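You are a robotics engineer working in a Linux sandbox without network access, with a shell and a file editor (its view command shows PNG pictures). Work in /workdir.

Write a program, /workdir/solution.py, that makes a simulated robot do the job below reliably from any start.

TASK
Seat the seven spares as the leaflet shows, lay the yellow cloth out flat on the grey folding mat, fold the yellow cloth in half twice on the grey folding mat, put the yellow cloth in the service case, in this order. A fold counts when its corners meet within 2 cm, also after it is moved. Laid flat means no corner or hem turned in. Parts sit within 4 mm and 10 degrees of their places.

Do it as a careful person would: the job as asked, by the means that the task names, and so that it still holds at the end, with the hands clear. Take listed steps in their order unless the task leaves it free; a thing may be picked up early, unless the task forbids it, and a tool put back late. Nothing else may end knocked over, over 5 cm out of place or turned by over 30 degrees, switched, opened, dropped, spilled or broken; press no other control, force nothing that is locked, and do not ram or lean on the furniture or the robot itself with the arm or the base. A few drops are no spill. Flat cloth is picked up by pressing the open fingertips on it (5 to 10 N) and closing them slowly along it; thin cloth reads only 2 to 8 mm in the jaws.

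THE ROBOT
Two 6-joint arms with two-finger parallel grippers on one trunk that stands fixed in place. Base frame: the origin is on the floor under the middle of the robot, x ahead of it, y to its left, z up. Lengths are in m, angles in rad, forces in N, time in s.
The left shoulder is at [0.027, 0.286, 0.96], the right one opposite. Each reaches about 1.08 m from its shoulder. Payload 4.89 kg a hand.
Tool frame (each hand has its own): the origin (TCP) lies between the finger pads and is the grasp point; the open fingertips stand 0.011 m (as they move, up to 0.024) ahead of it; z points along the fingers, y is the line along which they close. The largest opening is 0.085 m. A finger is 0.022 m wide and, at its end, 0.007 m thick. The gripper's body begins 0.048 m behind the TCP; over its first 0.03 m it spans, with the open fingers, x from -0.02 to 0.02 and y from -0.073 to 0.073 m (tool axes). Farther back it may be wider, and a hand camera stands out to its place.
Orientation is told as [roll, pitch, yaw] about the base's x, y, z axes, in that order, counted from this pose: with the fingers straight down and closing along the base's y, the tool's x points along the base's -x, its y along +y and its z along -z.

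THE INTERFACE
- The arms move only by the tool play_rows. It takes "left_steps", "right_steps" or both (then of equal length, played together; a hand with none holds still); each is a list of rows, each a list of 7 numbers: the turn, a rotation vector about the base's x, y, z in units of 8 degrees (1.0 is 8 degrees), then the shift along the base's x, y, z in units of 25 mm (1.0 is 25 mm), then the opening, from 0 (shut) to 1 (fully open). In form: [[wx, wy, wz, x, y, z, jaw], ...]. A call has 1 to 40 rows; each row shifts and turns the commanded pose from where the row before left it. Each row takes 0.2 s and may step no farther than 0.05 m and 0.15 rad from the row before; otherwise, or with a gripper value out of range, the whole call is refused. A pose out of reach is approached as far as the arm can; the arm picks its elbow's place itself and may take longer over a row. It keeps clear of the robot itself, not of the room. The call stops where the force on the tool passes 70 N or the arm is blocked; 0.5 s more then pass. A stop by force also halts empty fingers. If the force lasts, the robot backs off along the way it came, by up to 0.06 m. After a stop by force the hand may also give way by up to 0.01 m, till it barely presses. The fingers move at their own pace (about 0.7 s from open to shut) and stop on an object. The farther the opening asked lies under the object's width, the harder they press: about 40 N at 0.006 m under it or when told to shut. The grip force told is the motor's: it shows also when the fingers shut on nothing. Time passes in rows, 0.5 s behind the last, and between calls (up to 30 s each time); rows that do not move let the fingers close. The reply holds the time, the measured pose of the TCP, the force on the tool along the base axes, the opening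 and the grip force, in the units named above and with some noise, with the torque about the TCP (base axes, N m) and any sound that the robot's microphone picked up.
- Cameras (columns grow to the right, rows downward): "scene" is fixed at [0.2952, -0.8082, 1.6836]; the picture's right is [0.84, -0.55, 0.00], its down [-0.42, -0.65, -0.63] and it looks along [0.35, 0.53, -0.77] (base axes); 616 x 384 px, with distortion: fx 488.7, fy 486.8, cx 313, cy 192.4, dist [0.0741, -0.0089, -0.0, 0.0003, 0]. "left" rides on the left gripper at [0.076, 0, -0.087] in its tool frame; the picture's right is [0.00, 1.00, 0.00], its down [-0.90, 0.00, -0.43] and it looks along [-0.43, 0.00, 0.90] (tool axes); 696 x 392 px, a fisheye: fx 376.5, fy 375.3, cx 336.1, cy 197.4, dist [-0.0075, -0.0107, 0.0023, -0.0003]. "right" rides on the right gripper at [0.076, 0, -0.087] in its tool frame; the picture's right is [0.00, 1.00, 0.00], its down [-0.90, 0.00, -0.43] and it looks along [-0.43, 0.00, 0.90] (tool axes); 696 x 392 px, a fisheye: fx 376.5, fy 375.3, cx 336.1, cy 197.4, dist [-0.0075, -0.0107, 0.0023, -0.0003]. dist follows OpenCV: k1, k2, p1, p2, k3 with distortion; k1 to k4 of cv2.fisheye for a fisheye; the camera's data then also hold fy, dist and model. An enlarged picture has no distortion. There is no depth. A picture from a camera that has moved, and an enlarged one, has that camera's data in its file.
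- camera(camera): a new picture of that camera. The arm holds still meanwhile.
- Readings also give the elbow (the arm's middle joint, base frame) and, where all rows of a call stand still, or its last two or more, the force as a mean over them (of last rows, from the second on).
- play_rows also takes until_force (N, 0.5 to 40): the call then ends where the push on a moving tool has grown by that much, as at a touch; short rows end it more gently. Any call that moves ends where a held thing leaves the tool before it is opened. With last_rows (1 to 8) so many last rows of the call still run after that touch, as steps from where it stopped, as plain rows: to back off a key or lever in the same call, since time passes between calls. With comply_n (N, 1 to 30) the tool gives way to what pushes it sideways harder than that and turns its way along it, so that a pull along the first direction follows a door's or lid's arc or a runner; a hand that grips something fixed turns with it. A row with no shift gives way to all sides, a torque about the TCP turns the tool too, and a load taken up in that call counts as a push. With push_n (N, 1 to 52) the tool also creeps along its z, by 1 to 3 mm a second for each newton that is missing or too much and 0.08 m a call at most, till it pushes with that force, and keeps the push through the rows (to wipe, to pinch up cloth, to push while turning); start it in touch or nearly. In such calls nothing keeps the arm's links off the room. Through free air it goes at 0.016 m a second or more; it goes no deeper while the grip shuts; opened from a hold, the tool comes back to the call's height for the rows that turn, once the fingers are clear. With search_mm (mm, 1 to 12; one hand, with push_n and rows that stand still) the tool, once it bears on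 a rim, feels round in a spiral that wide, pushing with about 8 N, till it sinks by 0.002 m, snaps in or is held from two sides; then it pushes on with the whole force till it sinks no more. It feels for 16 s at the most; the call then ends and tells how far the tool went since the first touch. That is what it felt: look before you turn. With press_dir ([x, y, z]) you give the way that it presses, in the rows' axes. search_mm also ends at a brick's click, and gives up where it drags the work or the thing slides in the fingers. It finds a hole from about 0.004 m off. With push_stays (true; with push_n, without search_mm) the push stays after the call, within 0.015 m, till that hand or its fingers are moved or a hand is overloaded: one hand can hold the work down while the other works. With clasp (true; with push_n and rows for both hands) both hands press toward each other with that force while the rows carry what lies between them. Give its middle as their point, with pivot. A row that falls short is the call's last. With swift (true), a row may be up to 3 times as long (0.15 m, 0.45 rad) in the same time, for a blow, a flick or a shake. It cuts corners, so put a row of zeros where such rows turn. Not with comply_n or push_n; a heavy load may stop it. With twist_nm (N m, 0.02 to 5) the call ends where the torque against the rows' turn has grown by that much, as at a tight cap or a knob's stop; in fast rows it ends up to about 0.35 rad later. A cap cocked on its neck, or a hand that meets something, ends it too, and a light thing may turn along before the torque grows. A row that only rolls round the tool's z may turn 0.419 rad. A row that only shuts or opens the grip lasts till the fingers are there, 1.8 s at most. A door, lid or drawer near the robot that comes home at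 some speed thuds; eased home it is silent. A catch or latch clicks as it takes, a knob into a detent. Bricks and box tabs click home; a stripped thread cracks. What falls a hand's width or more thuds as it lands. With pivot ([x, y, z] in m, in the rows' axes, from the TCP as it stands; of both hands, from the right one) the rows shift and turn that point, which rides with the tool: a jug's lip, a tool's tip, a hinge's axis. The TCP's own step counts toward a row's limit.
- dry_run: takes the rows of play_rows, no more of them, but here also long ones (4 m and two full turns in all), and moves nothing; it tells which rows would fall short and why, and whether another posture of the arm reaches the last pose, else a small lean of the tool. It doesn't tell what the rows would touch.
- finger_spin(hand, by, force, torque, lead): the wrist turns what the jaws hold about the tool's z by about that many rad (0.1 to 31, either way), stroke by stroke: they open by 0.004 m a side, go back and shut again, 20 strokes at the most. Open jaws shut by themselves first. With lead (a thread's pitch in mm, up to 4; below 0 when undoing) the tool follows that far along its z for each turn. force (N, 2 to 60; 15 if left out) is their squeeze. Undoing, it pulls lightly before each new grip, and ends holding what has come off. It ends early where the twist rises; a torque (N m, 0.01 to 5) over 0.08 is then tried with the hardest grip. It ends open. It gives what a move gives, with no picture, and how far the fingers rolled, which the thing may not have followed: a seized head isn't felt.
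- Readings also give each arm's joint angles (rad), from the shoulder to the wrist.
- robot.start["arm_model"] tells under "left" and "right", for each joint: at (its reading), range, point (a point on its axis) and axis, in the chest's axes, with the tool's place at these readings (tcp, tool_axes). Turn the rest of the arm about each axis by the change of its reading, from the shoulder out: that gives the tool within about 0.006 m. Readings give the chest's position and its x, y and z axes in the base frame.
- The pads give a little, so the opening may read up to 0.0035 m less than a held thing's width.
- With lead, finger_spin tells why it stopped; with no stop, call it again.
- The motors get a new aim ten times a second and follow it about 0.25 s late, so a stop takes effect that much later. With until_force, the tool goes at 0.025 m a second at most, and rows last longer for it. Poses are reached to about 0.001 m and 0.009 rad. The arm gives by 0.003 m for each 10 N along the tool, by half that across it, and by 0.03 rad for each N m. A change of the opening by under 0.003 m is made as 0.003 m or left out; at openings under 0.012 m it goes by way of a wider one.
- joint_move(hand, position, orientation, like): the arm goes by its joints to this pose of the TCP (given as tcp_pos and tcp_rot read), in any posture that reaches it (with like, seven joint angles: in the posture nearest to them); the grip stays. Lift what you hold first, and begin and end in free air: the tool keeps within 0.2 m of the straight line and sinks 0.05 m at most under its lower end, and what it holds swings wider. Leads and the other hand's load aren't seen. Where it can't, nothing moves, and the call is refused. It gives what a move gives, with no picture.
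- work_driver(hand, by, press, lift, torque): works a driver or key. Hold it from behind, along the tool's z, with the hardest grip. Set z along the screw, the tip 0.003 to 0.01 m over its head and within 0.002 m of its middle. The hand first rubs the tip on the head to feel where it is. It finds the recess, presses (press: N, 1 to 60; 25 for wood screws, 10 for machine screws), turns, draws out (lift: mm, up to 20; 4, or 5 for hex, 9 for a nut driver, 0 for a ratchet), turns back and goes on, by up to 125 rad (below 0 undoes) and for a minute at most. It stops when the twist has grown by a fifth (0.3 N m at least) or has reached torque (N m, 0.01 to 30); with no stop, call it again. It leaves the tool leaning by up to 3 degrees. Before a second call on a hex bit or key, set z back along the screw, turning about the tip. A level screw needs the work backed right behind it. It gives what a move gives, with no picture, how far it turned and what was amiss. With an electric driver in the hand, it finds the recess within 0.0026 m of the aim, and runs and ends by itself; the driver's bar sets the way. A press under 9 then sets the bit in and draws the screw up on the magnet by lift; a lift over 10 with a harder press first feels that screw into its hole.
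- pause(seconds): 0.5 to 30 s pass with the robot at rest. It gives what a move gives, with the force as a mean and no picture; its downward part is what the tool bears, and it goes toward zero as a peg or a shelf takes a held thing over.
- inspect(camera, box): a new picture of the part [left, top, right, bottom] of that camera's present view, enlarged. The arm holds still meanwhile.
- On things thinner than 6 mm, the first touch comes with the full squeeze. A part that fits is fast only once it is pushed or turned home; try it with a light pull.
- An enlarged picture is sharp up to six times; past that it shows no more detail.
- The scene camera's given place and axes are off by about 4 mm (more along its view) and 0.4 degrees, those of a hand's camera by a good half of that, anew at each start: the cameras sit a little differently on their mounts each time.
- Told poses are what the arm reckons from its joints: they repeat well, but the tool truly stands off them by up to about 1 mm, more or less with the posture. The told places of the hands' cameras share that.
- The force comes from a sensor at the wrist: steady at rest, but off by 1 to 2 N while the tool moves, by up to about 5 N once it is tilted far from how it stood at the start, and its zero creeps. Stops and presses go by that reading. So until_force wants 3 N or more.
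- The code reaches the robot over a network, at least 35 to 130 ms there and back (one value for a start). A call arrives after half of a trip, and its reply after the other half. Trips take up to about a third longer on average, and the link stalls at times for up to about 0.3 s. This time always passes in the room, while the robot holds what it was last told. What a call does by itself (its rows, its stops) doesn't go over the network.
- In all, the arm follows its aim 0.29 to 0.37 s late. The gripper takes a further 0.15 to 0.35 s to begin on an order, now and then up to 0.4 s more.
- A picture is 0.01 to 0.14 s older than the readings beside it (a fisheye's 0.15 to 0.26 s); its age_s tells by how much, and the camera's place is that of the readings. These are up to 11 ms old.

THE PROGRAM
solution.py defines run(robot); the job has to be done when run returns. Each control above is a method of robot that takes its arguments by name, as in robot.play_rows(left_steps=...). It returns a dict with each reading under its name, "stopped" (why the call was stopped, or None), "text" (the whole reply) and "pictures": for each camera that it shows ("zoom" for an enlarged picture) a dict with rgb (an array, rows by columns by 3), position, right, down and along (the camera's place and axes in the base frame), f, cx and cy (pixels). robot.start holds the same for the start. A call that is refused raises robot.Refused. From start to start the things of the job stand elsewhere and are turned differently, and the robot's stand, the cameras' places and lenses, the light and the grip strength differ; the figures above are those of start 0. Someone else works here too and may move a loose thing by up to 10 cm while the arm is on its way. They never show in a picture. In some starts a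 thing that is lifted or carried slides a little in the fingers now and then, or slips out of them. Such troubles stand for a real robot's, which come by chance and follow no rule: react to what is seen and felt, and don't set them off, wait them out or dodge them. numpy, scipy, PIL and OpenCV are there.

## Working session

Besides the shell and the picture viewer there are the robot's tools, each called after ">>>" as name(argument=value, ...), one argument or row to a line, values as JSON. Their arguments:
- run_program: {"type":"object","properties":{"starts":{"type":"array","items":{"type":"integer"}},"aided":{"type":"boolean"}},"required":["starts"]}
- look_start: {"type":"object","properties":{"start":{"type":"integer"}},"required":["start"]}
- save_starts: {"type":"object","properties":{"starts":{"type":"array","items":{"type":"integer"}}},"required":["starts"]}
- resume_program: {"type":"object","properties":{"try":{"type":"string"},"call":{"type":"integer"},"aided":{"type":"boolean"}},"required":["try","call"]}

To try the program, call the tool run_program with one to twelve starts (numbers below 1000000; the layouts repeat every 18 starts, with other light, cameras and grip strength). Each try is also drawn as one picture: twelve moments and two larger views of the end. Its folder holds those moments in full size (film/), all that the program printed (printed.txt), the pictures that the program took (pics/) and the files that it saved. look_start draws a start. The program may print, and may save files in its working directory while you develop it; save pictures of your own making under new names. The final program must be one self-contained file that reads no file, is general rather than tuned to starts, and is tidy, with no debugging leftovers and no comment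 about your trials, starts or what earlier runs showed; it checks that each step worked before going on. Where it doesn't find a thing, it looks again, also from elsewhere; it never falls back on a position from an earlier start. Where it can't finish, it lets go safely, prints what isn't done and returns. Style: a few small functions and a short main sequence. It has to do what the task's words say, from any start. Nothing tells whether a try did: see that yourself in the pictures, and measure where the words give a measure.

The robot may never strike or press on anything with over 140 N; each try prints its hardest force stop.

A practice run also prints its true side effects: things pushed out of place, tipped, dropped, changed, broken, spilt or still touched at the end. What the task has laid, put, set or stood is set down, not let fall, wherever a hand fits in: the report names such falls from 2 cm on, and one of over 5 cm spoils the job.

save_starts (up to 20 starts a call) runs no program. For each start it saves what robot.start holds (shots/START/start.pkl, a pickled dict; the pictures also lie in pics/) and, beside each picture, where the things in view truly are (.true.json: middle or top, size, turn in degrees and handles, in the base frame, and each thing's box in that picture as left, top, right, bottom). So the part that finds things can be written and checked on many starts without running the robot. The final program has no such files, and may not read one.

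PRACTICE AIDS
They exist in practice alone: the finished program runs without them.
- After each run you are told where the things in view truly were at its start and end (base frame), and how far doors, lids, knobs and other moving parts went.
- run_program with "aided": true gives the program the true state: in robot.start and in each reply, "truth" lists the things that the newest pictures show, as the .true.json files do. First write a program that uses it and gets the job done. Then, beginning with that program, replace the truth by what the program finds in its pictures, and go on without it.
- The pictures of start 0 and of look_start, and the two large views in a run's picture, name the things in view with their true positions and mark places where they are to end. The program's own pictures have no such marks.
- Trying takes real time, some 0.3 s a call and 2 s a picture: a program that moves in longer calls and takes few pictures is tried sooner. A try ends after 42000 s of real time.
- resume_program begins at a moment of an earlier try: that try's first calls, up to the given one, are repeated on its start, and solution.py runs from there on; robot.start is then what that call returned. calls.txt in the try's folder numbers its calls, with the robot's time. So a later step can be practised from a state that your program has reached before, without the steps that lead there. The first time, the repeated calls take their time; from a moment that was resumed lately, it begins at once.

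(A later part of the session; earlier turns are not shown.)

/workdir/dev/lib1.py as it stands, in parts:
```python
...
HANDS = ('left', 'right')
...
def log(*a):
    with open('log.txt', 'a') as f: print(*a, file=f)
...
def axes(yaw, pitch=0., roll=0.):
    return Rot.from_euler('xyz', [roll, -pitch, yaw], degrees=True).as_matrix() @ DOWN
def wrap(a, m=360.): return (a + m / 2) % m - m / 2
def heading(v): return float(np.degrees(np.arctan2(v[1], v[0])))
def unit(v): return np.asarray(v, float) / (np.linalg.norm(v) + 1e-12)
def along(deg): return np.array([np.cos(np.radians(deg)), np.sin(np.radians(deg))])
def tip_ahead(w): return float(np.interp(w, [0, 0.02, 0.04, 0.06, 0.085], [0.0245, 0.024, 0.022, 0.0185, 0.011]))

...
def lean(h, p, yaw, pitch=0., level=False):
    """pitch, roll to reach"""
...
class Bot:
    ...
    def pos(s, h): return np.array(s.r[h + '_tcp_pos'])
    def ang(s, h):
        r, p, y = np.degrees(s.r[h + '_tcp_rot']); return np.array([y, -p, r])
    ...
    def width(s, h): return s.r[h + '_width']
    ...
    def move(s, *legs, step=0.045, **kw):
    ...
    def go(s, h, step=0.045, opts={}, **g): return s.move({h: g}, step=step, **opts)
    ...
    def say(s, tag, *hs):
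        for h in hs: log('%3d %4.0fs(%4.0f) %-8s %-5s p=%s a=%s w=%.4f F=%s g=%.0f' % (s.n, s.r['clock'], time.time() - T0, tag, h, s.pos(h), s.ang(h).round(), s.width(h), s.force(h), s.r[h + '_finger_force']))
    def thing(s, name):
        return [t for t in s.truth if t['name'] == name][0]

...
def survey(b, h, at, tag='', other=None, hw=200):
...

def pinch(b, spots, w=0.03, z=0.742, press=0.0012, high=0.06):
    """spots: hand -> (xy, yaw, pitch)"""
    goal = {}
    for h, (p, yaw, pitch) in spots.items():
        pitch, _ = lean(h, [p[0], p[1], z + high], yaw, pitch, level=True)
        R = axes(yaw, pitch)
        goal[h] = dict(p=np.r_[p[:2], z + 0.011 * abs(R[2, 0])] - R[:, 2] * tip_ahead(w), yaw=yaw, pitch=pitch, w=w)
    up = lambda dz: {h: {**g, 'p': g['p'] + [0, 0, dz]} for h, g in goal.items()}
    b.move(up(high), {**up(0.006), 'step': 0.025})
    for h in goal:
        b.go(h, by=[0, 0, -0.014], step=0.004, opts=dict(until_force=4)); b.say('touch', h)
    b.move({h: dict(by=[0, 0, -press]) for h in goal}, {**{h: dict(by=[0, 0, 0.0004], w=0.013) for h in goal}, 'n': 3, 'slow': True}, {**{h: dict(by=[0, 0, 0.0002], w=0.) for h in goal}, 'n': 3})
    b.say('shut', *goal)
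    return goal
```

View /tmp/a.png

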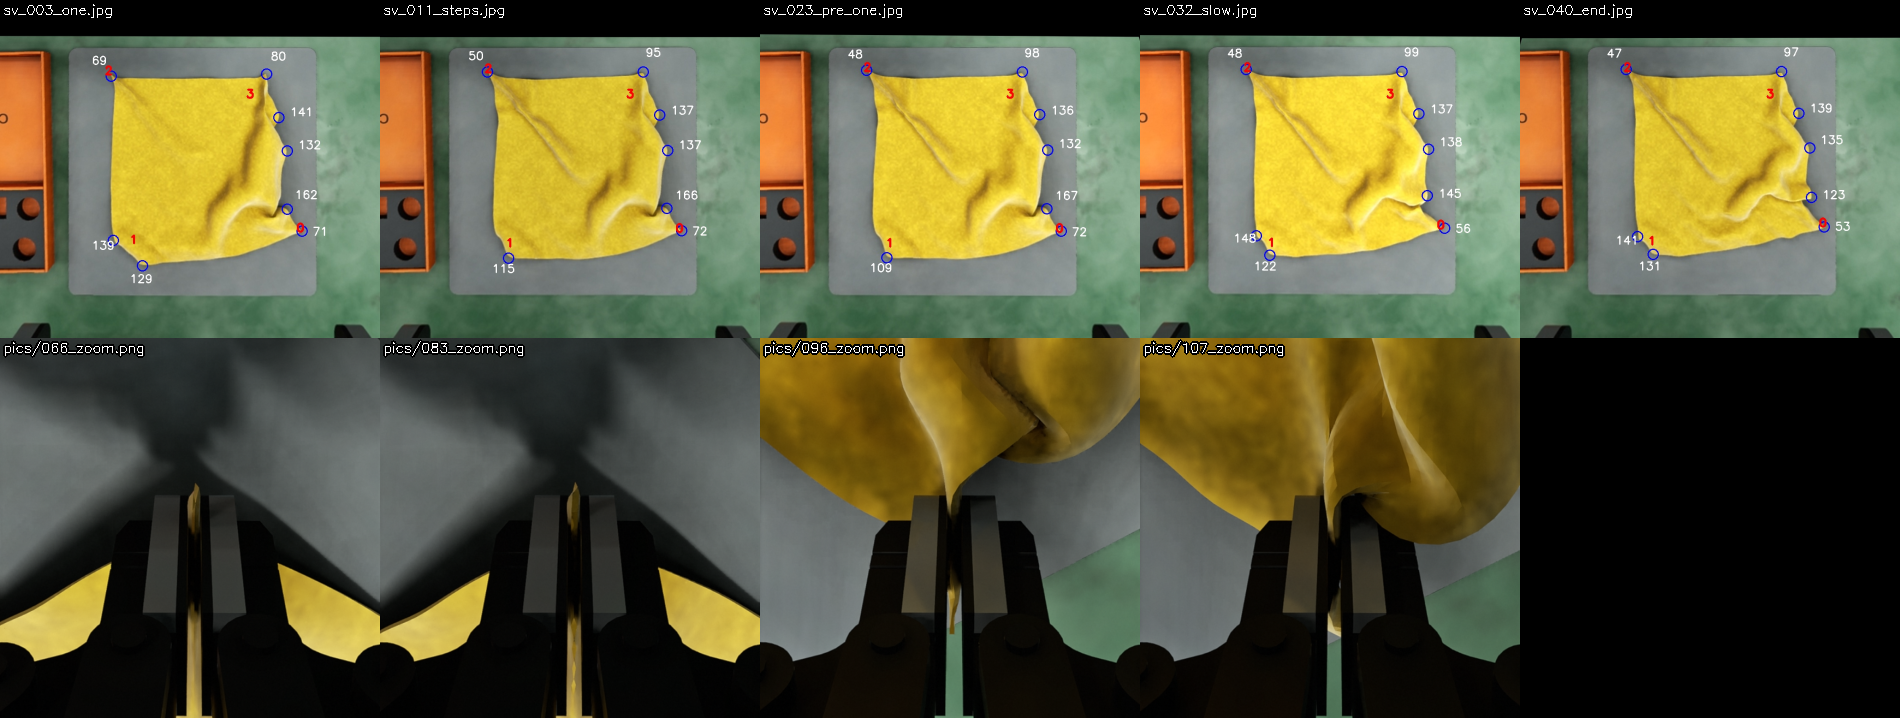

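```bash
cd /workdir; python3 - <<'EOF'
s=open('dev/lib1.py').read()
i=s.index('def pinch(')
s=s[:i]+'''def grip_pose(h, p, yaw, w, z, pitch=0.):
    pitch, _ = lean(h, [p[0], p[1], z + 0.05], yaw, pitch, level=True)
    R = axes(yaw, pitch)
    return dict(p=np.r_[p[:2], z + 0.011 * abs(R[2, 0])] - R[:, 2] * tip_ahead(w), yaw=yaw, pitch=pitch, w=w)

def pinch(b, spots, w=0.03, z=0.743, high=0.06, give=None, push=7):
    """spots: hand -> (xy, yaw[, pitch])"""
    goal = {h: grip_pose(h, s[0], s[1], w, z, *s[2:]) for h, s in spots.items()}
    up = lambda dz: {h: {**g, 'p': g['p'] + [0, 0, dz]} for h, g in goal.items()}
    b.move(up(high), {**up(0.003), 'step': 0.02})
    if np.any([np.linalg.norm(b.pos(h) - goal[h]['p']) > 0.008 for h in goal]):
        b.move({h: dict(by=[0, 0, 0.05]) for h in goal}); return False
    legs = [{**{h: {} for h in goal}, 'n': 4}]
    if give: legs.append({**{h: dict(by=[*give[h], 0], w=0.014) for h in goal}, 'n': 4, 'slow': True})
    b.move(*legs, {h: dict(w=0.) for h in goal}, push_n=push); b.say('shut', *goal)
    b.move({h: dict(by=[0, 0, 0.03]) for h in goal}, step=0.015); b.say('lift', *goal)
    return all(b.width(h) > 0.0006 for h in goal)
'''
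open('dev/lib1.py','w').write(s)
EOF
cat > dev/flat1.py <<'EOF'
L = 0.275
def cross(a, b): return a[0] * b[1] - a[1] * b[0]
def cornerness(t): return max(0, t['angle'] - 98) / 10 + max(0, 75 - t['angle']) / 40 + t['blunt'] / 0.004 + t['rough'] / 0.003

def drop(b):
    hs = [h for h in HANDS if b.jaw[h] < 0.01]
    if hs: b.move({h: dict(w=0.04) for h in hs}, {h: dict(by=[0, 0, 0.06]) for h in hs})

def lay_one(b, mat, length):
    x = mat[0] - 0.03; y = mat[1] - 0.135; top = 0.766 + length
    here = b.pos('left')
    b.move({'left': dict(p=[(here[0] + x) / 2, (here[1] + y) / 2 + 0.03, top - 0.05])}, {'left': dict(p=[x, y - 0.02, top + 0.03], yaw=0)}, {'left': {}, 'n': 2},
           {'left': dict(p=[x, y + 0.07, top - 0.04])}, {'left': dict(p=[x, y + length, 0.80])}, {'left': dict(p=[x, y + length + 0.02, 0.775])}, step=0.035)
    b.say('laid', 'left')

def lay_two(b, mat, side, centre):
    """side=+1: hands end far"""
    span = b.pos('left')[:2] - b.pos('right')[:2]; d = np.linalg.norm(span); turn = wrap(90 - heading(span))
    yaw = {h: b.ang(h)[0] + turn for h in HANDS}
    cx, cy = centre
    def both(x, d, z, **k):
        y = max(cy, mat[1] - 0.135 + d / 2)
        return {**{h: dict(p=[x, y + s * d / 2, z], yaw=yaw[h]) for h, s in zip(HANDS, (1, -1))}, **k}
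    mid = (b.pos('left') + b.pos('right'))[:2] / 2
    legs = []
    x0 = cx - side * (0.18 if side < 0 else 0.21); Z = 1.07 if side < 0 else 1.09
    N = max(3, int(abs(turn) / 20))
    for i in range(1, N + 1):
        f = i / N; m = mid + f * (np.array([x0, cy]) - mid); u = along(heading(span) + f * turn) * (d - 0.005) / 2
        legs.append({h: dict(p=[*(m + s * u), 0.80 + (Z - 0.8) * min(1, f * 1.5)], yaw=yaw[h] - (1 - f) * turn) for h, s in zip(HANDS, (1, -1))})
    b.move(*legs, step=0.04); b.say('up', *HANDS)
    st = b.move(both(x0, 0.34, Z), step=0.005, until_force=3); b.say('taut', *HANDS)
    d = b.pos('left')[1] - b.pos('right')[1]
    log('   span', round(d, 3), bool(st), b.thing('yellow cloth')['own_corners'])
    d -= 0.008
    b.move(both(x0, d, Z), both(cx - side * 0.07, d, 0.985), both(cx + side * 0.10, d, 0.795), both(cx + side * (L / 2 - 0.017), d, 0.769), step=0.03); b.say('laid', *HANDS)
    spread(b, {'left': np.array([0, 1.]), 'right': np.array([0, -1.])})

def spread(b, out, w=0.032):
    b.move({**{h: {} for h in out}, 'n': 3}, {**{h: dict(by=[*(o * (w / 2 + 0.002)), 0], w=w) for h, o in out.items()}, 'n': 4, 'slow': True}, {**{h: {} for h in out}, 'n': 1}, push_n=3); b.say('spread', *out)
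    b.move({h: dict(by=[0, 0, 0.06]) for h in out}, step=0.02)

def pairs(P, T, last):
    cen = P.mean(0); out = []; n = len(P)
    for s in T:
        for t in T:
            span = s['p'] - t['p']; d = np.linalg.norm(span)
            if not 0.19 < d < 0.31 or abs(wrap(heading(span) - 75)) > 90: continue
            i, j = (s['i'], t['i']) if (t['i'] - s['i']) % n < n / 2 else (t['i'], s['i'])
            Q = P[(i + np.arange((j - i) % n + 1)) % n]
            bow = np.abs((Q - t['p']) @ [-span[1], span[0]] / d).max()
            again = max(min(np.linalg.norm(q['p'] - p) for p in last) for q in (s, t)) < 0.06
            cost = cornerness(s) + cornerness(t) + max(0, abs(d - L) - 0.005) / 0.015 + bow / 0.015 + 2 * again
            out.append((cost, len(out), s, t, 1 if cross(span, cen - t['p']) > 0 else -1))
    return sorted(out)

def is_flat(P, area, tr):
    C = np.array(tr['own_corners'])
    e = np.linalg.norm(C - np.roll(C, 1, 0), axis=1); dg = np.linalg.norm(C - np.roll(C, 2, 0), axis=1)[:2]
    log('   sides', e, dg, 'z', C[:, 2])
    return tr['lies_open'] > 0.93 and dg.min() > 0.37

def flatten(b, mat):
    park = {'right': dict(p=[mat[0] - 0.12, mat[1] - 0.33, 1.0], yaw=0)}
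    centre = (mat[0] - 0.015, mat[1])
    at = b.thing('yellow cloth')['centre']; last = [np.zeros(2)]; best = 0
    for k in range(7):
        P, area, T, tr = survey(b, 'left', at, 'look', park)
        at = mat
        if is_flat(P, area, tr): return True
        pr = pairs(P, T, last)
        if pr and area > 0.5 * L * L and (area > best - 0.003 or area > 0.8 * L * L):
            best = area
            c, _, s, t, side = pr[0]
            span = unit(s['p'] - t['p']); yaw = heading(span) - 90
            log('   pair %.1f' % c, s['p'], t['p'], side, yaw)
            if pinch(b, {h: (q['p'] + 0.025 * q['inward'], yaw) for h, q in zip(HANDS, (s, t))}, give={'left': -0.012 * span, 'right': 0.012 * span}):
                lay_two(b, mat, side, centre); last = [b.pos(h)[:2] for h in HANDS]
            drop(b)
            continue
        best = 0
        if k == 0:
            ok = pinch(b, {'left': (P.mean(0) * 0.4 + 0.6 * P[P[:, 1].argmin()], 0)}, w=0.05, z=0.745)
        else:
            t = min(T, key=lambda t: cornerness(t) - (np.linalg.norm(t['p'] - last[0]) / 0.02 if len(last) == 1 else 0))
            ok = pinch(b, {'left': (t['p'] + 0.022 * t['inward'], wrap(heading(t['inward']), 180))})
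        if not ok: drop(b); continue
        lay_one(b, mat, 0.30 if k == 0 else 0.37); G = b.pos('left')[:2]; last = [G]
        if k > 0:
            P, area, T, tr = survey(b, 'right', mat, 'kite')
            r = np.array([np.linalg.norm(t['p'] - G) for t in T]); log('   r', r)
            if r.max() > 0.33:
                S = [t for t, q in zip(T, r) if 0.2 < q < 0.32]
                if S:
                    t = min(S, key=lambda t: abs(np.linalg.norm(t['p'] - G) - 0.245) / 0.02 + cornerness(t) / 2)
                    span = G - t['p']
                    if pinch(b, {'right': (t['p'] + 0.022 * t['inward'], heading(span) - 90)}):
                        b.go('left', by=[0, 0, 0.02], yaw=heading(span) - 90)
                        lay_two(b, mat, 1 if cross(span, P.mean(0) - t['p']) > 0 else -1, centre); last = [b.pos(h)[:2] for h in HANDS]
        drop(b)
    P, area, T, tr = survey(b, 'left', mat, 'look', park)
    return is_flat(P, area, tr)
EOF
cat > dev/e6.py <<'EOF'
def run(robot):
    b = Bot(robot)
    mat = np.array(b.thing('grey folding mat')['top'])
    log('FLAT', flatten(b, mat))
    b.go('left', by=[0, 0, 0.002])
EOF
cat dev/lib1.py dev/flat1.py dev/e6.py > solution.py
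```

```text
(no output)
```

>>> run_program(
  starts=[1,5,8,13,15,17],
  aided=true,
)

```text
start 1: the program ran to its end; ended at 184 s after 65 calls; force stops 0; side effects: none; picture: runs/009_start1/film.png
truly, at the start (base frame, m): oil bottle middle [0.94, -0.318, 0.782], turned -106.0 degrees; grease pot middle [0.653, -0.298, 0.762], turned 153.0 degrees; filter cartridge middle [0.619, -0.382, 0.764], turned -80.0 degrees; spare relay middle [0.674, -0.489, 0.762], turned -115.0 degrees; shock absorber middle [0.721, -0.434, 0.77], turned 25.0 degrees; suction cup middle [0.855, -0.425, 0.761], turned -136.0 degrees; suction cup middle [0.769, -0.311, 0.761], turned -42.0 degrees; yellow cloth middle [0.759, 0.424, 0.756], its own corners [[0.757, 0.506, 0.741], [0.727, 0.438, 0.742], [0.779, 0.29, 0.743], [0.815, 0.422, 0.741]], 22% lying open; grey folding mat top [0.788, 0.143, 0.742], turned -90.0 degrees; case top [0.711, -0.15, 0.744], turned -90.0 degrees; service case middle [0.77, -0.15, 0.752], turned -90.0 degrees
truly, at the end (base frame, m): oil bottle middle [0.94, -0.318, 0.782], turned -106.0 degrees; grease pot middle [0.653, -0.298, 0.762], turned 153.0 degrees; filter cartridge middle [0.619, -0.382, 0.764], turned -80.0 degrees; spare relay middle [0.674, -0.489, 0.762], turned -115.0 degrees; shock absorber middle [0.721, -0.434, 0.77], turned 25.0 degrees; suction cup middle [0.855, -0.425, 0.761], turned -136.0 degrees; suction cup middle [0.769, -0.311, 0.761], turned -42.0 degrees; yellow cloth middle [0.737, 0.26, 0.754], its own corners [[0.793, 0.097, 0.745], [0.683, 0.192, 0.743], [0.764, 0.395, 0.776], [0.698, 0.202, 0.761]], 35% lying open; grey folding mat top [0.788, 0.143, 0.742], turned -90.0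 degrees; case top [0.711, -0.15, 0.744], turned -90.0 degrees; service case middle [0.77, -0.15, 0.752], turned -90.0 degrees

start 5: the program ran to its end; ended at 180 s after 64 calls; force stops 0; side effects: none; picture: runs/009_start5/film.png
truly, at the start (base frame, m): oil bottle middle [0.745, -0.353, 0.782], turned -79.0 degrees; grease pot middle [0.556, -0.467, 0.762], turned -44.0 degrees; filter cartridge middle [0.623, -0.359, 0.764], turned -164.0 degrees; spare relay middle [0.72, -0.419, 0.762], turned -159.0 degrees; shock absorber middle [0.656, -0.448, 0.77], turned -2.0 degrees; suction cup middle [0.812, -0.382, 0.761], turned -62.0 degrees; suction cup middle [0.687, -0.347, 0.761], turned 118.0 degrees; yellow cloth middle [0.692, 0.316, 0.759], its own corners [[0.726, 0.387, 0.741], [0.675, 0.313, 0.742], [0.617, 0.207, 0.743], [0.639, 0.377, 0.745]], 27% lying open; grey folding mat top [0.688, 0.093, 0.742], turned -90.0 degrees; case top [0.611, -0.2, 0.744], turned -90.0 degrees; service case middle [0.67, -0.2, 0.752], turned -90.0 degrees; leaflet middle [0.985, -0.148, 0.873], turned -90.0 degrees
truly, at the end (base frame, m): oil bottle middle [0.745, -0.353, 0.782], turned -79.0 degrees; grease pot middle [0.556, -0.467, 0.762], turned -44.0 degrees; filter cartridge middle [0.623, -0.359, 0.764], turned -164.0 degrees; spare relay middle [0.72, -0.419, 0.762], turned -159.0 degrees; shock absorber middle [0.656, -0.448, 0.77], turned -2.0 degrees; suction cup middle [0.812, -0.382, 0.761], turned -62.0 degrees; suction cup middle [0.687, -0.347, 0.761], turned 118.0 degrees; yellow cloth middle [0.639, 0.209, 0.758], its own corners [[0.653, 0.188, 0.749], [0.617, 0.062, 0.766], [0.672, 0.18, 0.743], [0.673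, 0.345, 0.741]], 39% lying open; grey folding mat top [0.688, 0.093, 0.742], turned -90.0 degrees; case top [0.611, -0.2, 0.744], turned -90.0 degrees; service case middle [0.67, -0.2, 0.752], turned -90.0 degrees

start 8: the program ran to its end; ended at 178 s after 64 calls; force stops 0; side effects: none; picture: runs/009_start8/film.png
truly, at the start (base frame, m): oil bottle middle [0.915, -0.437, 0.782], turned -35.0 degrees; grease pot middle [0.866, -0.615, 0.762], turned 156.0 degrees; filter cartridge middle [0.664, -0.47, 0.764], turned -76.0 degrees; spare relay middle [0.787, -0.508, 0.762], turned 1.0 degrees; shock absorber middle [0.716, -0.5, 0.77], turned 161.0 degrees; suction cup middle [0.672, -0.546, 0.761], turned 86.0 degrees; suction cup middle [0.764, -0.58, 0.761], turned 141.0 degrees; yellow cloth middle [0.816, 0.244, 0.756], its own corners [[0.833, 0.31, 0.741], [0.793, 0.242, 0.742], [0.776, 0.12, 0.749], [0.844, 0.247, 0.774]], 20% lying open; grey folding mat top [0.788, -0.007, 0.742], turned -90.0 degrees; case top [0.711, -0.3, 0.744], turned -90.0 degrees
truly, at the end (base frame, m): oil bottle middle [0.915, -0.437, 0.782], turned -35.0 degrees; grease pot middle [0.866, -0.615, 0.762], turned 156.0 degrees; filter cartridge middle [0.664, -0.47, 0.764], turned -76.0 degrees; spare relay middle [0.787, -0.508, 0.762], turned 1.0 degrees; shock absorber middle [0.716, -0.5, 0.77], turned 161.0 degrees; suction cup middle [0.672, -0.546, 0.761], turned 86.0 degrees; suction cup middle [0.764, -0.58, 0.761], turned 141.0 degrees; yellow cloth middle [0.781, -0.018, 0.747], its own corners [[0.908, 0.124, 0.743], [0.907, -0.125, 0.743], [0.664, -0.168, 0.747], [0.668, 0.078, 0.743]], 87% lying open; grey folding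 mat top [0.788, -0.007, 0.742], turned -90.0 degrees; case top [0.711, -0.3, 0.744], turned -90.0 degrees; service case middle [0.77, -0.3, 0.752], turned -90.0 degrees

start 13: the program ran to its end; ended at 199 s after 73 calls; force stops 0; side effects: none; picture: runs/009_start13/film.png
truly, at the start (base frame, m): oil bottle middle [0.629, -0.302, 0.782], turned 110.0 degrees; grease pot middle [0.757, -0.445, 0.762], turned -88.0 degrees; filter cartridge middle [0.938, -0.156, 0.764], turned -130.0 degrees; spare relay middle [0.847, -0.306, 0.762], turned -53.0 degrees; shock absorber middle [0.693, -0.402, 0.77], turned -120.0 degrees; suction cup middle [0.921, -0.241, 0.761], turned -131.0 degrees; suction cup middle [0.77, -0.298, 0.761], turned 11.0 degrees; yellow cloth middle [0.667, 0.476, 0.757], its own corners [[0.698, 0.539, 0.741], [0.663, 0.471, 0.741], [0.618, 0.352, 0.748], [0.591, 0.523, 0.741]], 27% lying open; grey folding mat top [0.738, 0.193, 0.742], turned -90.0 degrees; case top [0.661, -0.1, 0.744], turned -90.0 degrees; service case middle [0.72, -0.1, 0.752], turned -90.0 degrees
truly, at the end (base frame, m): oil bottle middle [0.629, -0.302, 0.782], turned 110.0 degrees; grease pot middle [0.757, -0.445, 0.762], turned -88.0 degrees; filter cartridge middle [0.938, -0.156, 0.764], turned -130.0 degrees; spare relay middle [0.847, -0.306, 0.762], turned -53.0 degrees; shock absorber middle [0.693, -0.402, 0.77], turned -120.0 degrees; suction cup middle [0.921, -0.241, 0.761], turned -131.0 degrees; suction cup middle [0.77, -0.298, 0.761], turned 11.0 degrees; yellow cloth middle [0.709, 0.197, 0.747], its own corners [[0.809, 0.313, 0.743], [0.599, 0.324, 0.743], [0.602, 0.066, 0.743], [0.835, 0.076, 0.753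]], 87% lying open; grey folding mat top [0.738, 0.193, 0.742], turned -90.0 degrees; case top [0.661, -0.1, 0.744], turned -90.0 degrees; service case middle [0.72, -0.1, 0.752], turned -90.0 degrees

start 15: the program ran to its end; ended at 156 s after 57 calls; force stops 0; side effects: none; picture: runs/009_start15/film.png
truly, at the start (base frame, m): oil bottle middle [0.71, -0.474, 0.782], turned 166.0 degrees; grease pot middle [0.831, -0.489, 0.762], turned 71.0 degrees; filter cartridge middle [0.586, -0.5, 0.764], turned -41.0 degrees; spare relay middle [0.639, -0.533, 0.762], turned -82.0 degrees; shock absorber middle [0.861, -0.587, 0.77], turned 22.0 degrees; suction cup middle [0.515, -0.566, 0.761], turned 69.0 degrees; suction cup middle [0.702, -0.641, 0.761], turned 84.0 degrees; yellow cloth middle [0.691, 0.24, 0.758], its own corners [[0.68, 0.316, 0.741], [0.675, 0.236, 0.741], [0.702, 0.107, 0.743], [0.612, 0.228, 0.741]], 24% lying open; grey folding mat top [0.688, -0.007, 0.742], turned -90.0 degrees; case top [0.611, -0.3, 0.744], turned -90.0 degrees
truly, at the end (base frame, m): oil bottle middle [0.71, -0.474, 0.782], turned 166.0 degrees; grease pot middle [0.831, -0.489, 0.762], turned 71.0 degrees; filter cartridge middle [0.586, -0.5, 0.764], turned -41.0 degrees; spare relay middle [0.639, -0.533, 0.762], turned -82.0 degrees; shock absorber middle [0.861, -0.587, 0.77], turned 22.0 degrees; suction cup middle [0.515, -0.566, 0.761], turned 69.0 degrees; suction cup middle [0.702, -0.641, 0.761], turned 84.0 degrees; yellow cloth middle [0.704, -0.026, 0.747], its own corners [[0.786, -0.135, 0.743], [0.807, 0.127, 0.743], [0.549, 0.063, 0.745], [0.608, -0.167, 0.743]], 80% lying open; grey folding mat top [0.688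, -0.007, 0.742], turned -90.0 degrees; case top [0.611, -0.3, 0.744], turned -90.0 degrees; service case middle [0.67, -0.3, 0.752], turned -90.0 degrees

start 17: the program ran to its end; ended at 199 s after 72 calls; force stops 0; side effects: none; picture: runs/009_start17/film.png
truly, at the start (base frame, m): oil bottle middle [0.477, -0.294, 0.782], turned -4.0 degrees; grease pot middle [0.381, -0.353, 0.762], turned -58.0 degrees; filter cartridge middle [0.485, -0.496, 0.764], turned 82.0 degrees; spare relay middle [0.562, -0.474, 0.762], turned 3.0 degrees; shock absorber middle [0.65, -0.379, 0.77], turned -166.0 degrees; suction cup middle [0.568, -0.39, 0.761], turned 111.0 degrees; suction cup middle [0.623, -0.282, 0.761], turned -71.0 degrees; yellow cloth middle [0.442, 0.478, 0.756], its own corners [[0.406, 0.552, 0.741], [0.406, 0.464, 0.743], [0.455, 0.348, 0.741], [0.505, 0.466, 0.747]], 23% lying open; grey folding mat top [0.488, 0.143, 0.742], turned -90.0 degrees; case top [0.411, -0.15, 0.744], turned -90.0 degrees; service case middle [0.47, -0.15, 0.752], turned -90.0 degrees; leaflet middle [0.81, -0.159, 0.873], turned -91.0 degrees
truly, at the end (base frame, m): oil bottle middle [0.477, -0.294, 0.782], turned -4.0 degrees; grease pot middle [0.381, -0.353, 0.762], turned -58.0 degrees; filter cartridge middle [0.485, -0.496, 0.764], turned 82.0 degrees; spare relay middle [0.562, -0.474, 0.762], turned 3.0 degrees; shock absorber middle [0.65, -0.379, 0.77], turned -166.0 degrees; suction cup middle [0.568, -0.39, 0.761], turned 111.0 degrees; suction cup middle [0.623, -0.282, 0.761], turned -71.0 degrees; yellow cloth middle [0.468, 0.137, 0.75], its own corners [[0.542, 0.01, 0.752], [0.351, 0.048, 0.743], [0.333,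 0.259, 0.747], [0.573, 0.252, 0.743]], 73% lying open; grey folding mat top [0.488, 0.143, 0.742], turned -90.0 degrees; case top [0.411, -0.15, 0.744], turned -90.0 degrees; service case middle [0.47, -0.15, 0.752], turned -90.0 degrees
```

```bash
cd /workdir; ls; ls dev; ls runs | tail -20; cat dev/lib1.py
```

```text
dev
pics
runs
shots
solution.py
start0
e1.py
e2.py
e3.py
e4.py
e5.py
e6.py
flat1.py
lib0.py
lib1.py
sheet.py
vis0.py
005_start12
005_start2
005_start5
006_start1
006_start15
006_start17
006_start5
007_start1
007_start14
007_start15
007_start17
007_start5
007_start8
008_start14
009_start1
009_start13
009_start15
009_start17
009_start5
009_start8
import numpy as np, cv2, pickle, time
from scipy.spatial.transform import Rotation as Rot

HANDS = ('left', 'right')
DOWN = np.diag([-1., 1., -1.])
BASE = {'left': np.array([0.06, 0.42, 0.96]), 'right': np.array([0.06, -0.42, 0.96])}
OPEN = 0.085
T0 = time.time()
def log(*a):
    with open('log.txt', 'a') as f: print(*a, file=f)
np.set_printoptions(precision=4, suppress=True, linewidth=200)

def axes(yaw, pitch=0., roll=0.):
    return Rot.from_euler('xyz', [roll, -pitch, yaw], degrees=True).as_matrix() @ DOWN
def wrap(a, m=360.): return (a + m / 2) % m - m / 2
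def heading(v): return float(np.degrees(np.arctan2(v[1], v[0])))
def unit(v): return np.asarray(v, float) / (np.linalg.norm(v) + 1e-12)
def along(deg): return np.array([np.cos(np.radians(deg)), np.sin(np.radians(deg))])
def tip_ahead(w): return float(np.interp(w, [0, 0.02, 0.04, 0.06, 0.085], [0.0245, 0.024, 0.022, 0.0185, 0.011]))

def extension(h, p, R):
    z = R[:, 2]; W = np.asarray(p) - 0.2421 * z - BASE[h]
    a = np.arctan2(W[1], W[0]) + (1 if h == 'left' else -1) * np.arcsin(0.134 / np.hypot(*W[:2]))
    e = np.array([np.cos(a), np.sin(a), 0.])
    z5 = unit(np.cross(z, [-e[1], e[0], 0.]))
    V = W - 0.1 * z5 * np.sign(z5 @ e)
    return np.hypot(V @ e, V[2])

def lean(h, p, yaw, pitch=0., level=False):
    """pitch, roll to reach"""
    out = heading(np.asarray(p)[:2] - BASE[h][:2]) - yaw
    c, s = along(out)
    if level: c, s = np.sign(c), 0.
    for d in np.arange(0, 50, 1.):
        if extension(h, p, axes(yaw, pitch + c * d, s * d)) < 0.795: break
    return pitch + c * d, s * d

class Bot:
    def __init__(s, robot):
        s.robot = robot; s.r = robot.start
        if 'left_tcp_pos' not in s.r: s.r = robot.pause(seconds=0.5)
        s.jaw = {h: min(OPEN, s.width(h)) if s.width(h) > 0.008 else 0. for h in HANDS}
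        s.n = 0; s.truth = s.r.get('truth')
    def pos(s, h): return np.array(s.r[h + '_tcp_pos'])
    def ang(s, h):
        r, p, y = np.degrees(s.r[h + '_tcp_rot']); return np.array([y, -p, r])
    def force(s, h): return np.array(s.r[h + '_ft_force'])
    def width(s, h): return s.r[h + '_width']
    def rows(s, legs, step):
        hands = [h for h in HANDS if any(h in l for l in legs)]
        cur = {h: np.r_[s.pos(h), s.ang(h), s.jaw[h]] for h in hands}
        rows = {h: [] for h in hands}
        for leg in legs:
            new = {}
            for h in hands:
                g = leg.get(h, {}); n = cur[h].copy()
                if 'p' in g: n[:3] = g['p']
                if 'by' in g: n[:3] += g['by']
                if 'yaw' in g: n[3] = g['yaw']
                if 'pitch' in g: n[4:6] = g['pitch'], g.get('roll', 0.)
                elif 'p' in g: n[4:6] = lean(h, n[:3], n[3])
                if 'w' in g: n[6] = g['w']
                new[h] = n
            k = leg.get('n') or max(1, int(np.ceil(max(max(np.linalg.norm(new[h][:3] - cur[h][:3]) / leg.get('step', step), np.linalg.norm(new[h][3:6] - cur[h][3:6]) / 7.5) for h in hands))))
            for h in hands:
                q = np.linspace(cur[h], new[h], k + 1)
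                for a, b in zip(q, q[1:]):
                    turn = Rot.from_matrix(axes(*b[3:6]) @ axes(*a[3:6]).T).as_rotvec(degrees=True)
                    w = b[6] if leg.get('slow') else new[h][6]
                    rows[h].append([*map(float, turn / 8), *map(float, (b[:3] - a[:3]) / 0.025), float(np.clip(w / OPEN, 0, 1))])
            cur = new
        return rows, cur
    def move(s, *legs, step=0.045, **kw):
        rows, end = s.rows(legs, step)
        for h in end: s.jaw[h] = end[h][6]
        for i in range(0, len(next(iter(rows.values()))), 40):
            s.r = s.robot.play_rows(**{h + '_steps': v[i:i + 40] for h, v in rows.items()}, **kw); s.n += 1
            s.truth = s.r.get('truth')
            if s.r['stopped']:
                if 'as much as was asked' not in s.r['stopped']: log('  STOPPED', s.r['stopped'])
                return s.r['stopped']
        for h in end:
            if np.linalg.norm(end[h][:3] - s.pos(h)) > 0.008 and 'push_n' not in kw: log('  SHORT', h, end[h], s.pos(h), s.ang(h), [l for l in s.r['text'].split('\n') if not l.startswith(('left_', 'right_', 'chest', 'clock'))])
    def go(s, h, step=0.045, opts={}, **g): return s.move({h: g}, step=step, **opts)
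    def cam(s, c):
        r = s.robot.camera(camera=c); s.n += 1; s.truth = r.get('truth'); return r['pictures'][c]
    def zoom(s, c, box):
        r = s.robot.inspect(camera=c, box=[int(b) for b in box]); s.n += 1; s.truth = r.get('truth'); return r['pictures']['zoom']
    def say(s, tag, *hs):
        for h in hs: log('%3d %4.0fs(%4.0f) %-8s %-5s p=%s a=%s w=%.4f F=%s g=%.0f' % (s.n, s.r['clock'], time.time() - T0, tag, h, s.pos(h), s.ang(h).round(), s.width(h), s.force(h), s.r[h + '_finger_force']))
    def thing(s, name):
        return [t for t in s.truth if t['name'] == name][0]

def project(pic, P):
    P = np.asarray(P, float)
    q = (P - pic['position']) @ np.array([pic['right'], pic['down'], pic['along']]).T
    x, y, z = q[..., 0], q[..., 1], q[..., 2]
    k = pic.get('dist')
    if pic.get('model') == 'fisheye':
        r = np.hypot(x, y) + 1e-12; t = np.arctan2(r, z)
        s = t * (1 + k[0] * t**2 + k[1] * t**4 + k[2] * t**6 + k[3] * t**8) / r
    else:
        s = 1 / np.maximum(z, 1e-6)
        if k is not None:
            r2 = (x * x + y * y) * s * s; s = s * (1 + k[0] * r2 + k[1] * r2 * r2)
    return np.stack([pic['cx'] + pic['f'] * x * s, pic['cy'] + pic.get('fy', pic['f']) * y * s], -1)

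class Top:
    def __init__(s, pic, mid, half=0.3, z=0.743, px=0.001):
        s.px = px; s.o = np.array(mid[:2]) - half; n = int(2 * half / px); s.z = z
        X, Y = np.meshgrid(s.o[0] + np.arange(n) * px, s.o[1] + np.arange(n) * px, indexing='ij')
        uv = project(pic, np.dstack([X, Y, np.full_like(X, z)])).astype(np.float32)
        s.rgb = cv2.remap(pic['rgb'], uv[..., 0], uv[..., 1], cv2.INTER_LINEAR)
    def xy(s, cr): return s.o + np.asarray(cr, float)[..., ::-1] * s.px
    def cr(s, xy): return ((np.asarray(xy)[..., :2] - s.o) / s.px)[..., ::-1]

def yellow(rgb):
    f = cv2.GaussianBlur(rgb.astype(np.float32), (0, 0), 0.8); r, g, b = f[..., 0], f[..., 1], f[..., 2]
    return ((np.minimum(r, g) - b > 0.22 * (r + 10)) & (r > 0.92 * g) & (g > 0.68 * r) & (r > 25)).astype(np.uint8)

def outline(top):
    m = cv2.morphologyEx(yellow(top.rgb), cv2.MORPH_CLOSE, np.ones((3, 3), np.uint8))
    cs, _ = cv2.findContours(m, cv2.RETR_EXTERNAL, cv2.CHAIN_APPROX_NONE)
    P = top.xy(max(cs, key=cv2.contourArea)[:, 0])
    from scipy.ndimage import gaussian_filter1d
    P = gaussian_filter1d(P, 1.0, axis=0, mode='wrap')
    d = np.r_[0, np.cumsum(np.linalg.norm(np.diff(np.vstack([P, P[:1]]), axis=0), axis=1))]
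    t = np.arange(0, d[-1], 0.001)
    P = np.stack([np.interp(t, d, np.r_[P[:, k], P[0, k]]) for k in (0, 1)], 1)
    area = 0.5 * np.sum(P[:, 0] * np.roll(P[:, 1], -1) - P[:, 1] * np.roll(P[:, 0], -1))
    return (P if area > 0 else P[::-1]), abs(area)

def line(Q):
    m = Q.mean(0); d = np.linalg.svd(Q - m, full_matrices=False)[2][0]
    d = d * np.sign(d @ (Q[-1] - Q[0]))
    return m, d, np.abs((Q - m) @ [-d[1], d[0]]).max()

def tips(P, k=12):
    a = P - np.roll(P, k, 0); b = np.roll(P, -k, 0) - P; n = len(P)
    turn = np.degrees(np.arctan2(a[:, 0] * b[:, 1] - a[:, 1] * b[:, 0], (a * b).sum(1)))
    out = []
    for i in range(n):
        if turn[i] > 35 and turn[i] >= turn[np.arange(i - k, i + k + 1) % n].max():
            if out and i - out[-1]['i'] < k: continue
            m1, u, e1 = line(P[(i - np.arange(4, 24)) % n]); m2, v, e2 = line(P[(i + np.arange(4, 24)) % n])
            st = np.linalg.lstsq(np.array([u, -v]).T, m2 - m1, rcond=None)[0]
            apex = m1 + st[0] * u; blunt = np.linalg.norm(apex - P[i])
            out.append(dict(i=i, p=apex if blunt < 0.004 else P[i], angle=np.degrees(np.arccos(np.clip(u @ v, -1, 1))), inward=unit(u + v), u=u, v=v, blunt=blunt, rough=max(e1, e2)))
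    return out

def look_pose(h, at, height=0.40):
    p = np.array([at[0] - 0.04, at[1], 0.74 + height])
    while extension(h, p, axes(0, (at[0] - 0.04 - p[0]) * 95)) > 0.79:
        p[:2] -= 0.01 * unit(p[:2] - BASE[h][:2])
    return dict(p=p, yaw=0., pitch=(at[0] - 0.04 - p[0]) * 95, w=OPEN)

def survey(b, h, at, tag='', other=None, hw=200):
    b.move({h: look_pose(h, at), **(other or {})})
    pic = b.zoom(h, [336 - hw, 0, 336 + hw, 392])
    top = Top(pic, at, 0.3, px=0.0006)
    P, area = outline(top)
    tr = b.thing('yellow cloth')
    pickle.dump((pic, tr, at), open('sv_%03d_%s.pkl' % (b.n, tag), 'wb'))
    im = top.rgb[..., ::-1].copy()
    T = tips(P)
    for t in T: cv2.circle(im, tuple(top.cr(t['p']).astype(int)), 12, (255, 0, 0), 2); cv2.putText(im, '%d' % t['angle'], tuple(top.cr(t['p'] - 0.025 * t['inward']).astype(int) - [15, 0]), 0, 0.9, (255, 255, 255), 2)
    for j, c in enumerate(tr['own_corners']): cv2.putText(im, str(j), tuple(top.cr(c).astype(int) + [-8, 8]), 0, 0.9, (0, 0, 255), 3)
    cv2.imwrite('sv_%03d_%s.jpg' % (b.n, tag), im[100:-100, 50:-50])
    log('   survey', b.n, tag, 'area %.4f' % area, tr['lies_open'], tr['own_corners'])
    return P, area, T, tr

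def grip_pose(h, p, yaw, w, z, pitch=0.):
    pitch, _ = lean(h, [p[0], p[1], z + 0.05], yaw, pitch, level=True)
    R = axes(yaw, pitch)
    return dict(p=np.r_[p[:2], z + 0.011 * abs(R[2, 0])] - R[:, 2] * tip_ahead(w), yaw=yaw, pitch=pitch, w=w)

def pinch(b, spots, w=0.03, z=0.743, high=0.06, give=None, push=7):
    """spots: hand -> (xy, yaw[, pitch])"""
    goal = {h: grip_pose(h, s[0], s[1], w, z, *s[2:]) for h, s in spots.items()}
    up = lambda dz: {h: {**g, 'p': g['p'] + [0, 0, dz]} for h, g in goal.items()}
    b.move(up(high), {**up(0.003), 'step': 0.02})
    if np.any([np.linalg.norm(b.pos(h) - goal[h]['p']) > 0.008 for h in goal]):
        b.move({h: dict(by=[0, 0, 0.05]) for h in goal}); return False
    legs = [{**{h: {} for h in goal}, 'n': 4}]
    if give: legs.append({**{h: dict(by=[*give[h], 0], w=0.014) for h in goal}, 'n': 4, 'slow': True})
    b.move(*legs, {h: dict(w=0.) for h in goal}, push_n=push); b.say('shut', *goal)
    b.move({h: dict(by=[0, 0, 0.03]) for h in goal}, step=0.015); b.say('lift', *goal)
    return all(b.width(h) > 0.0006 for h in goal)
```

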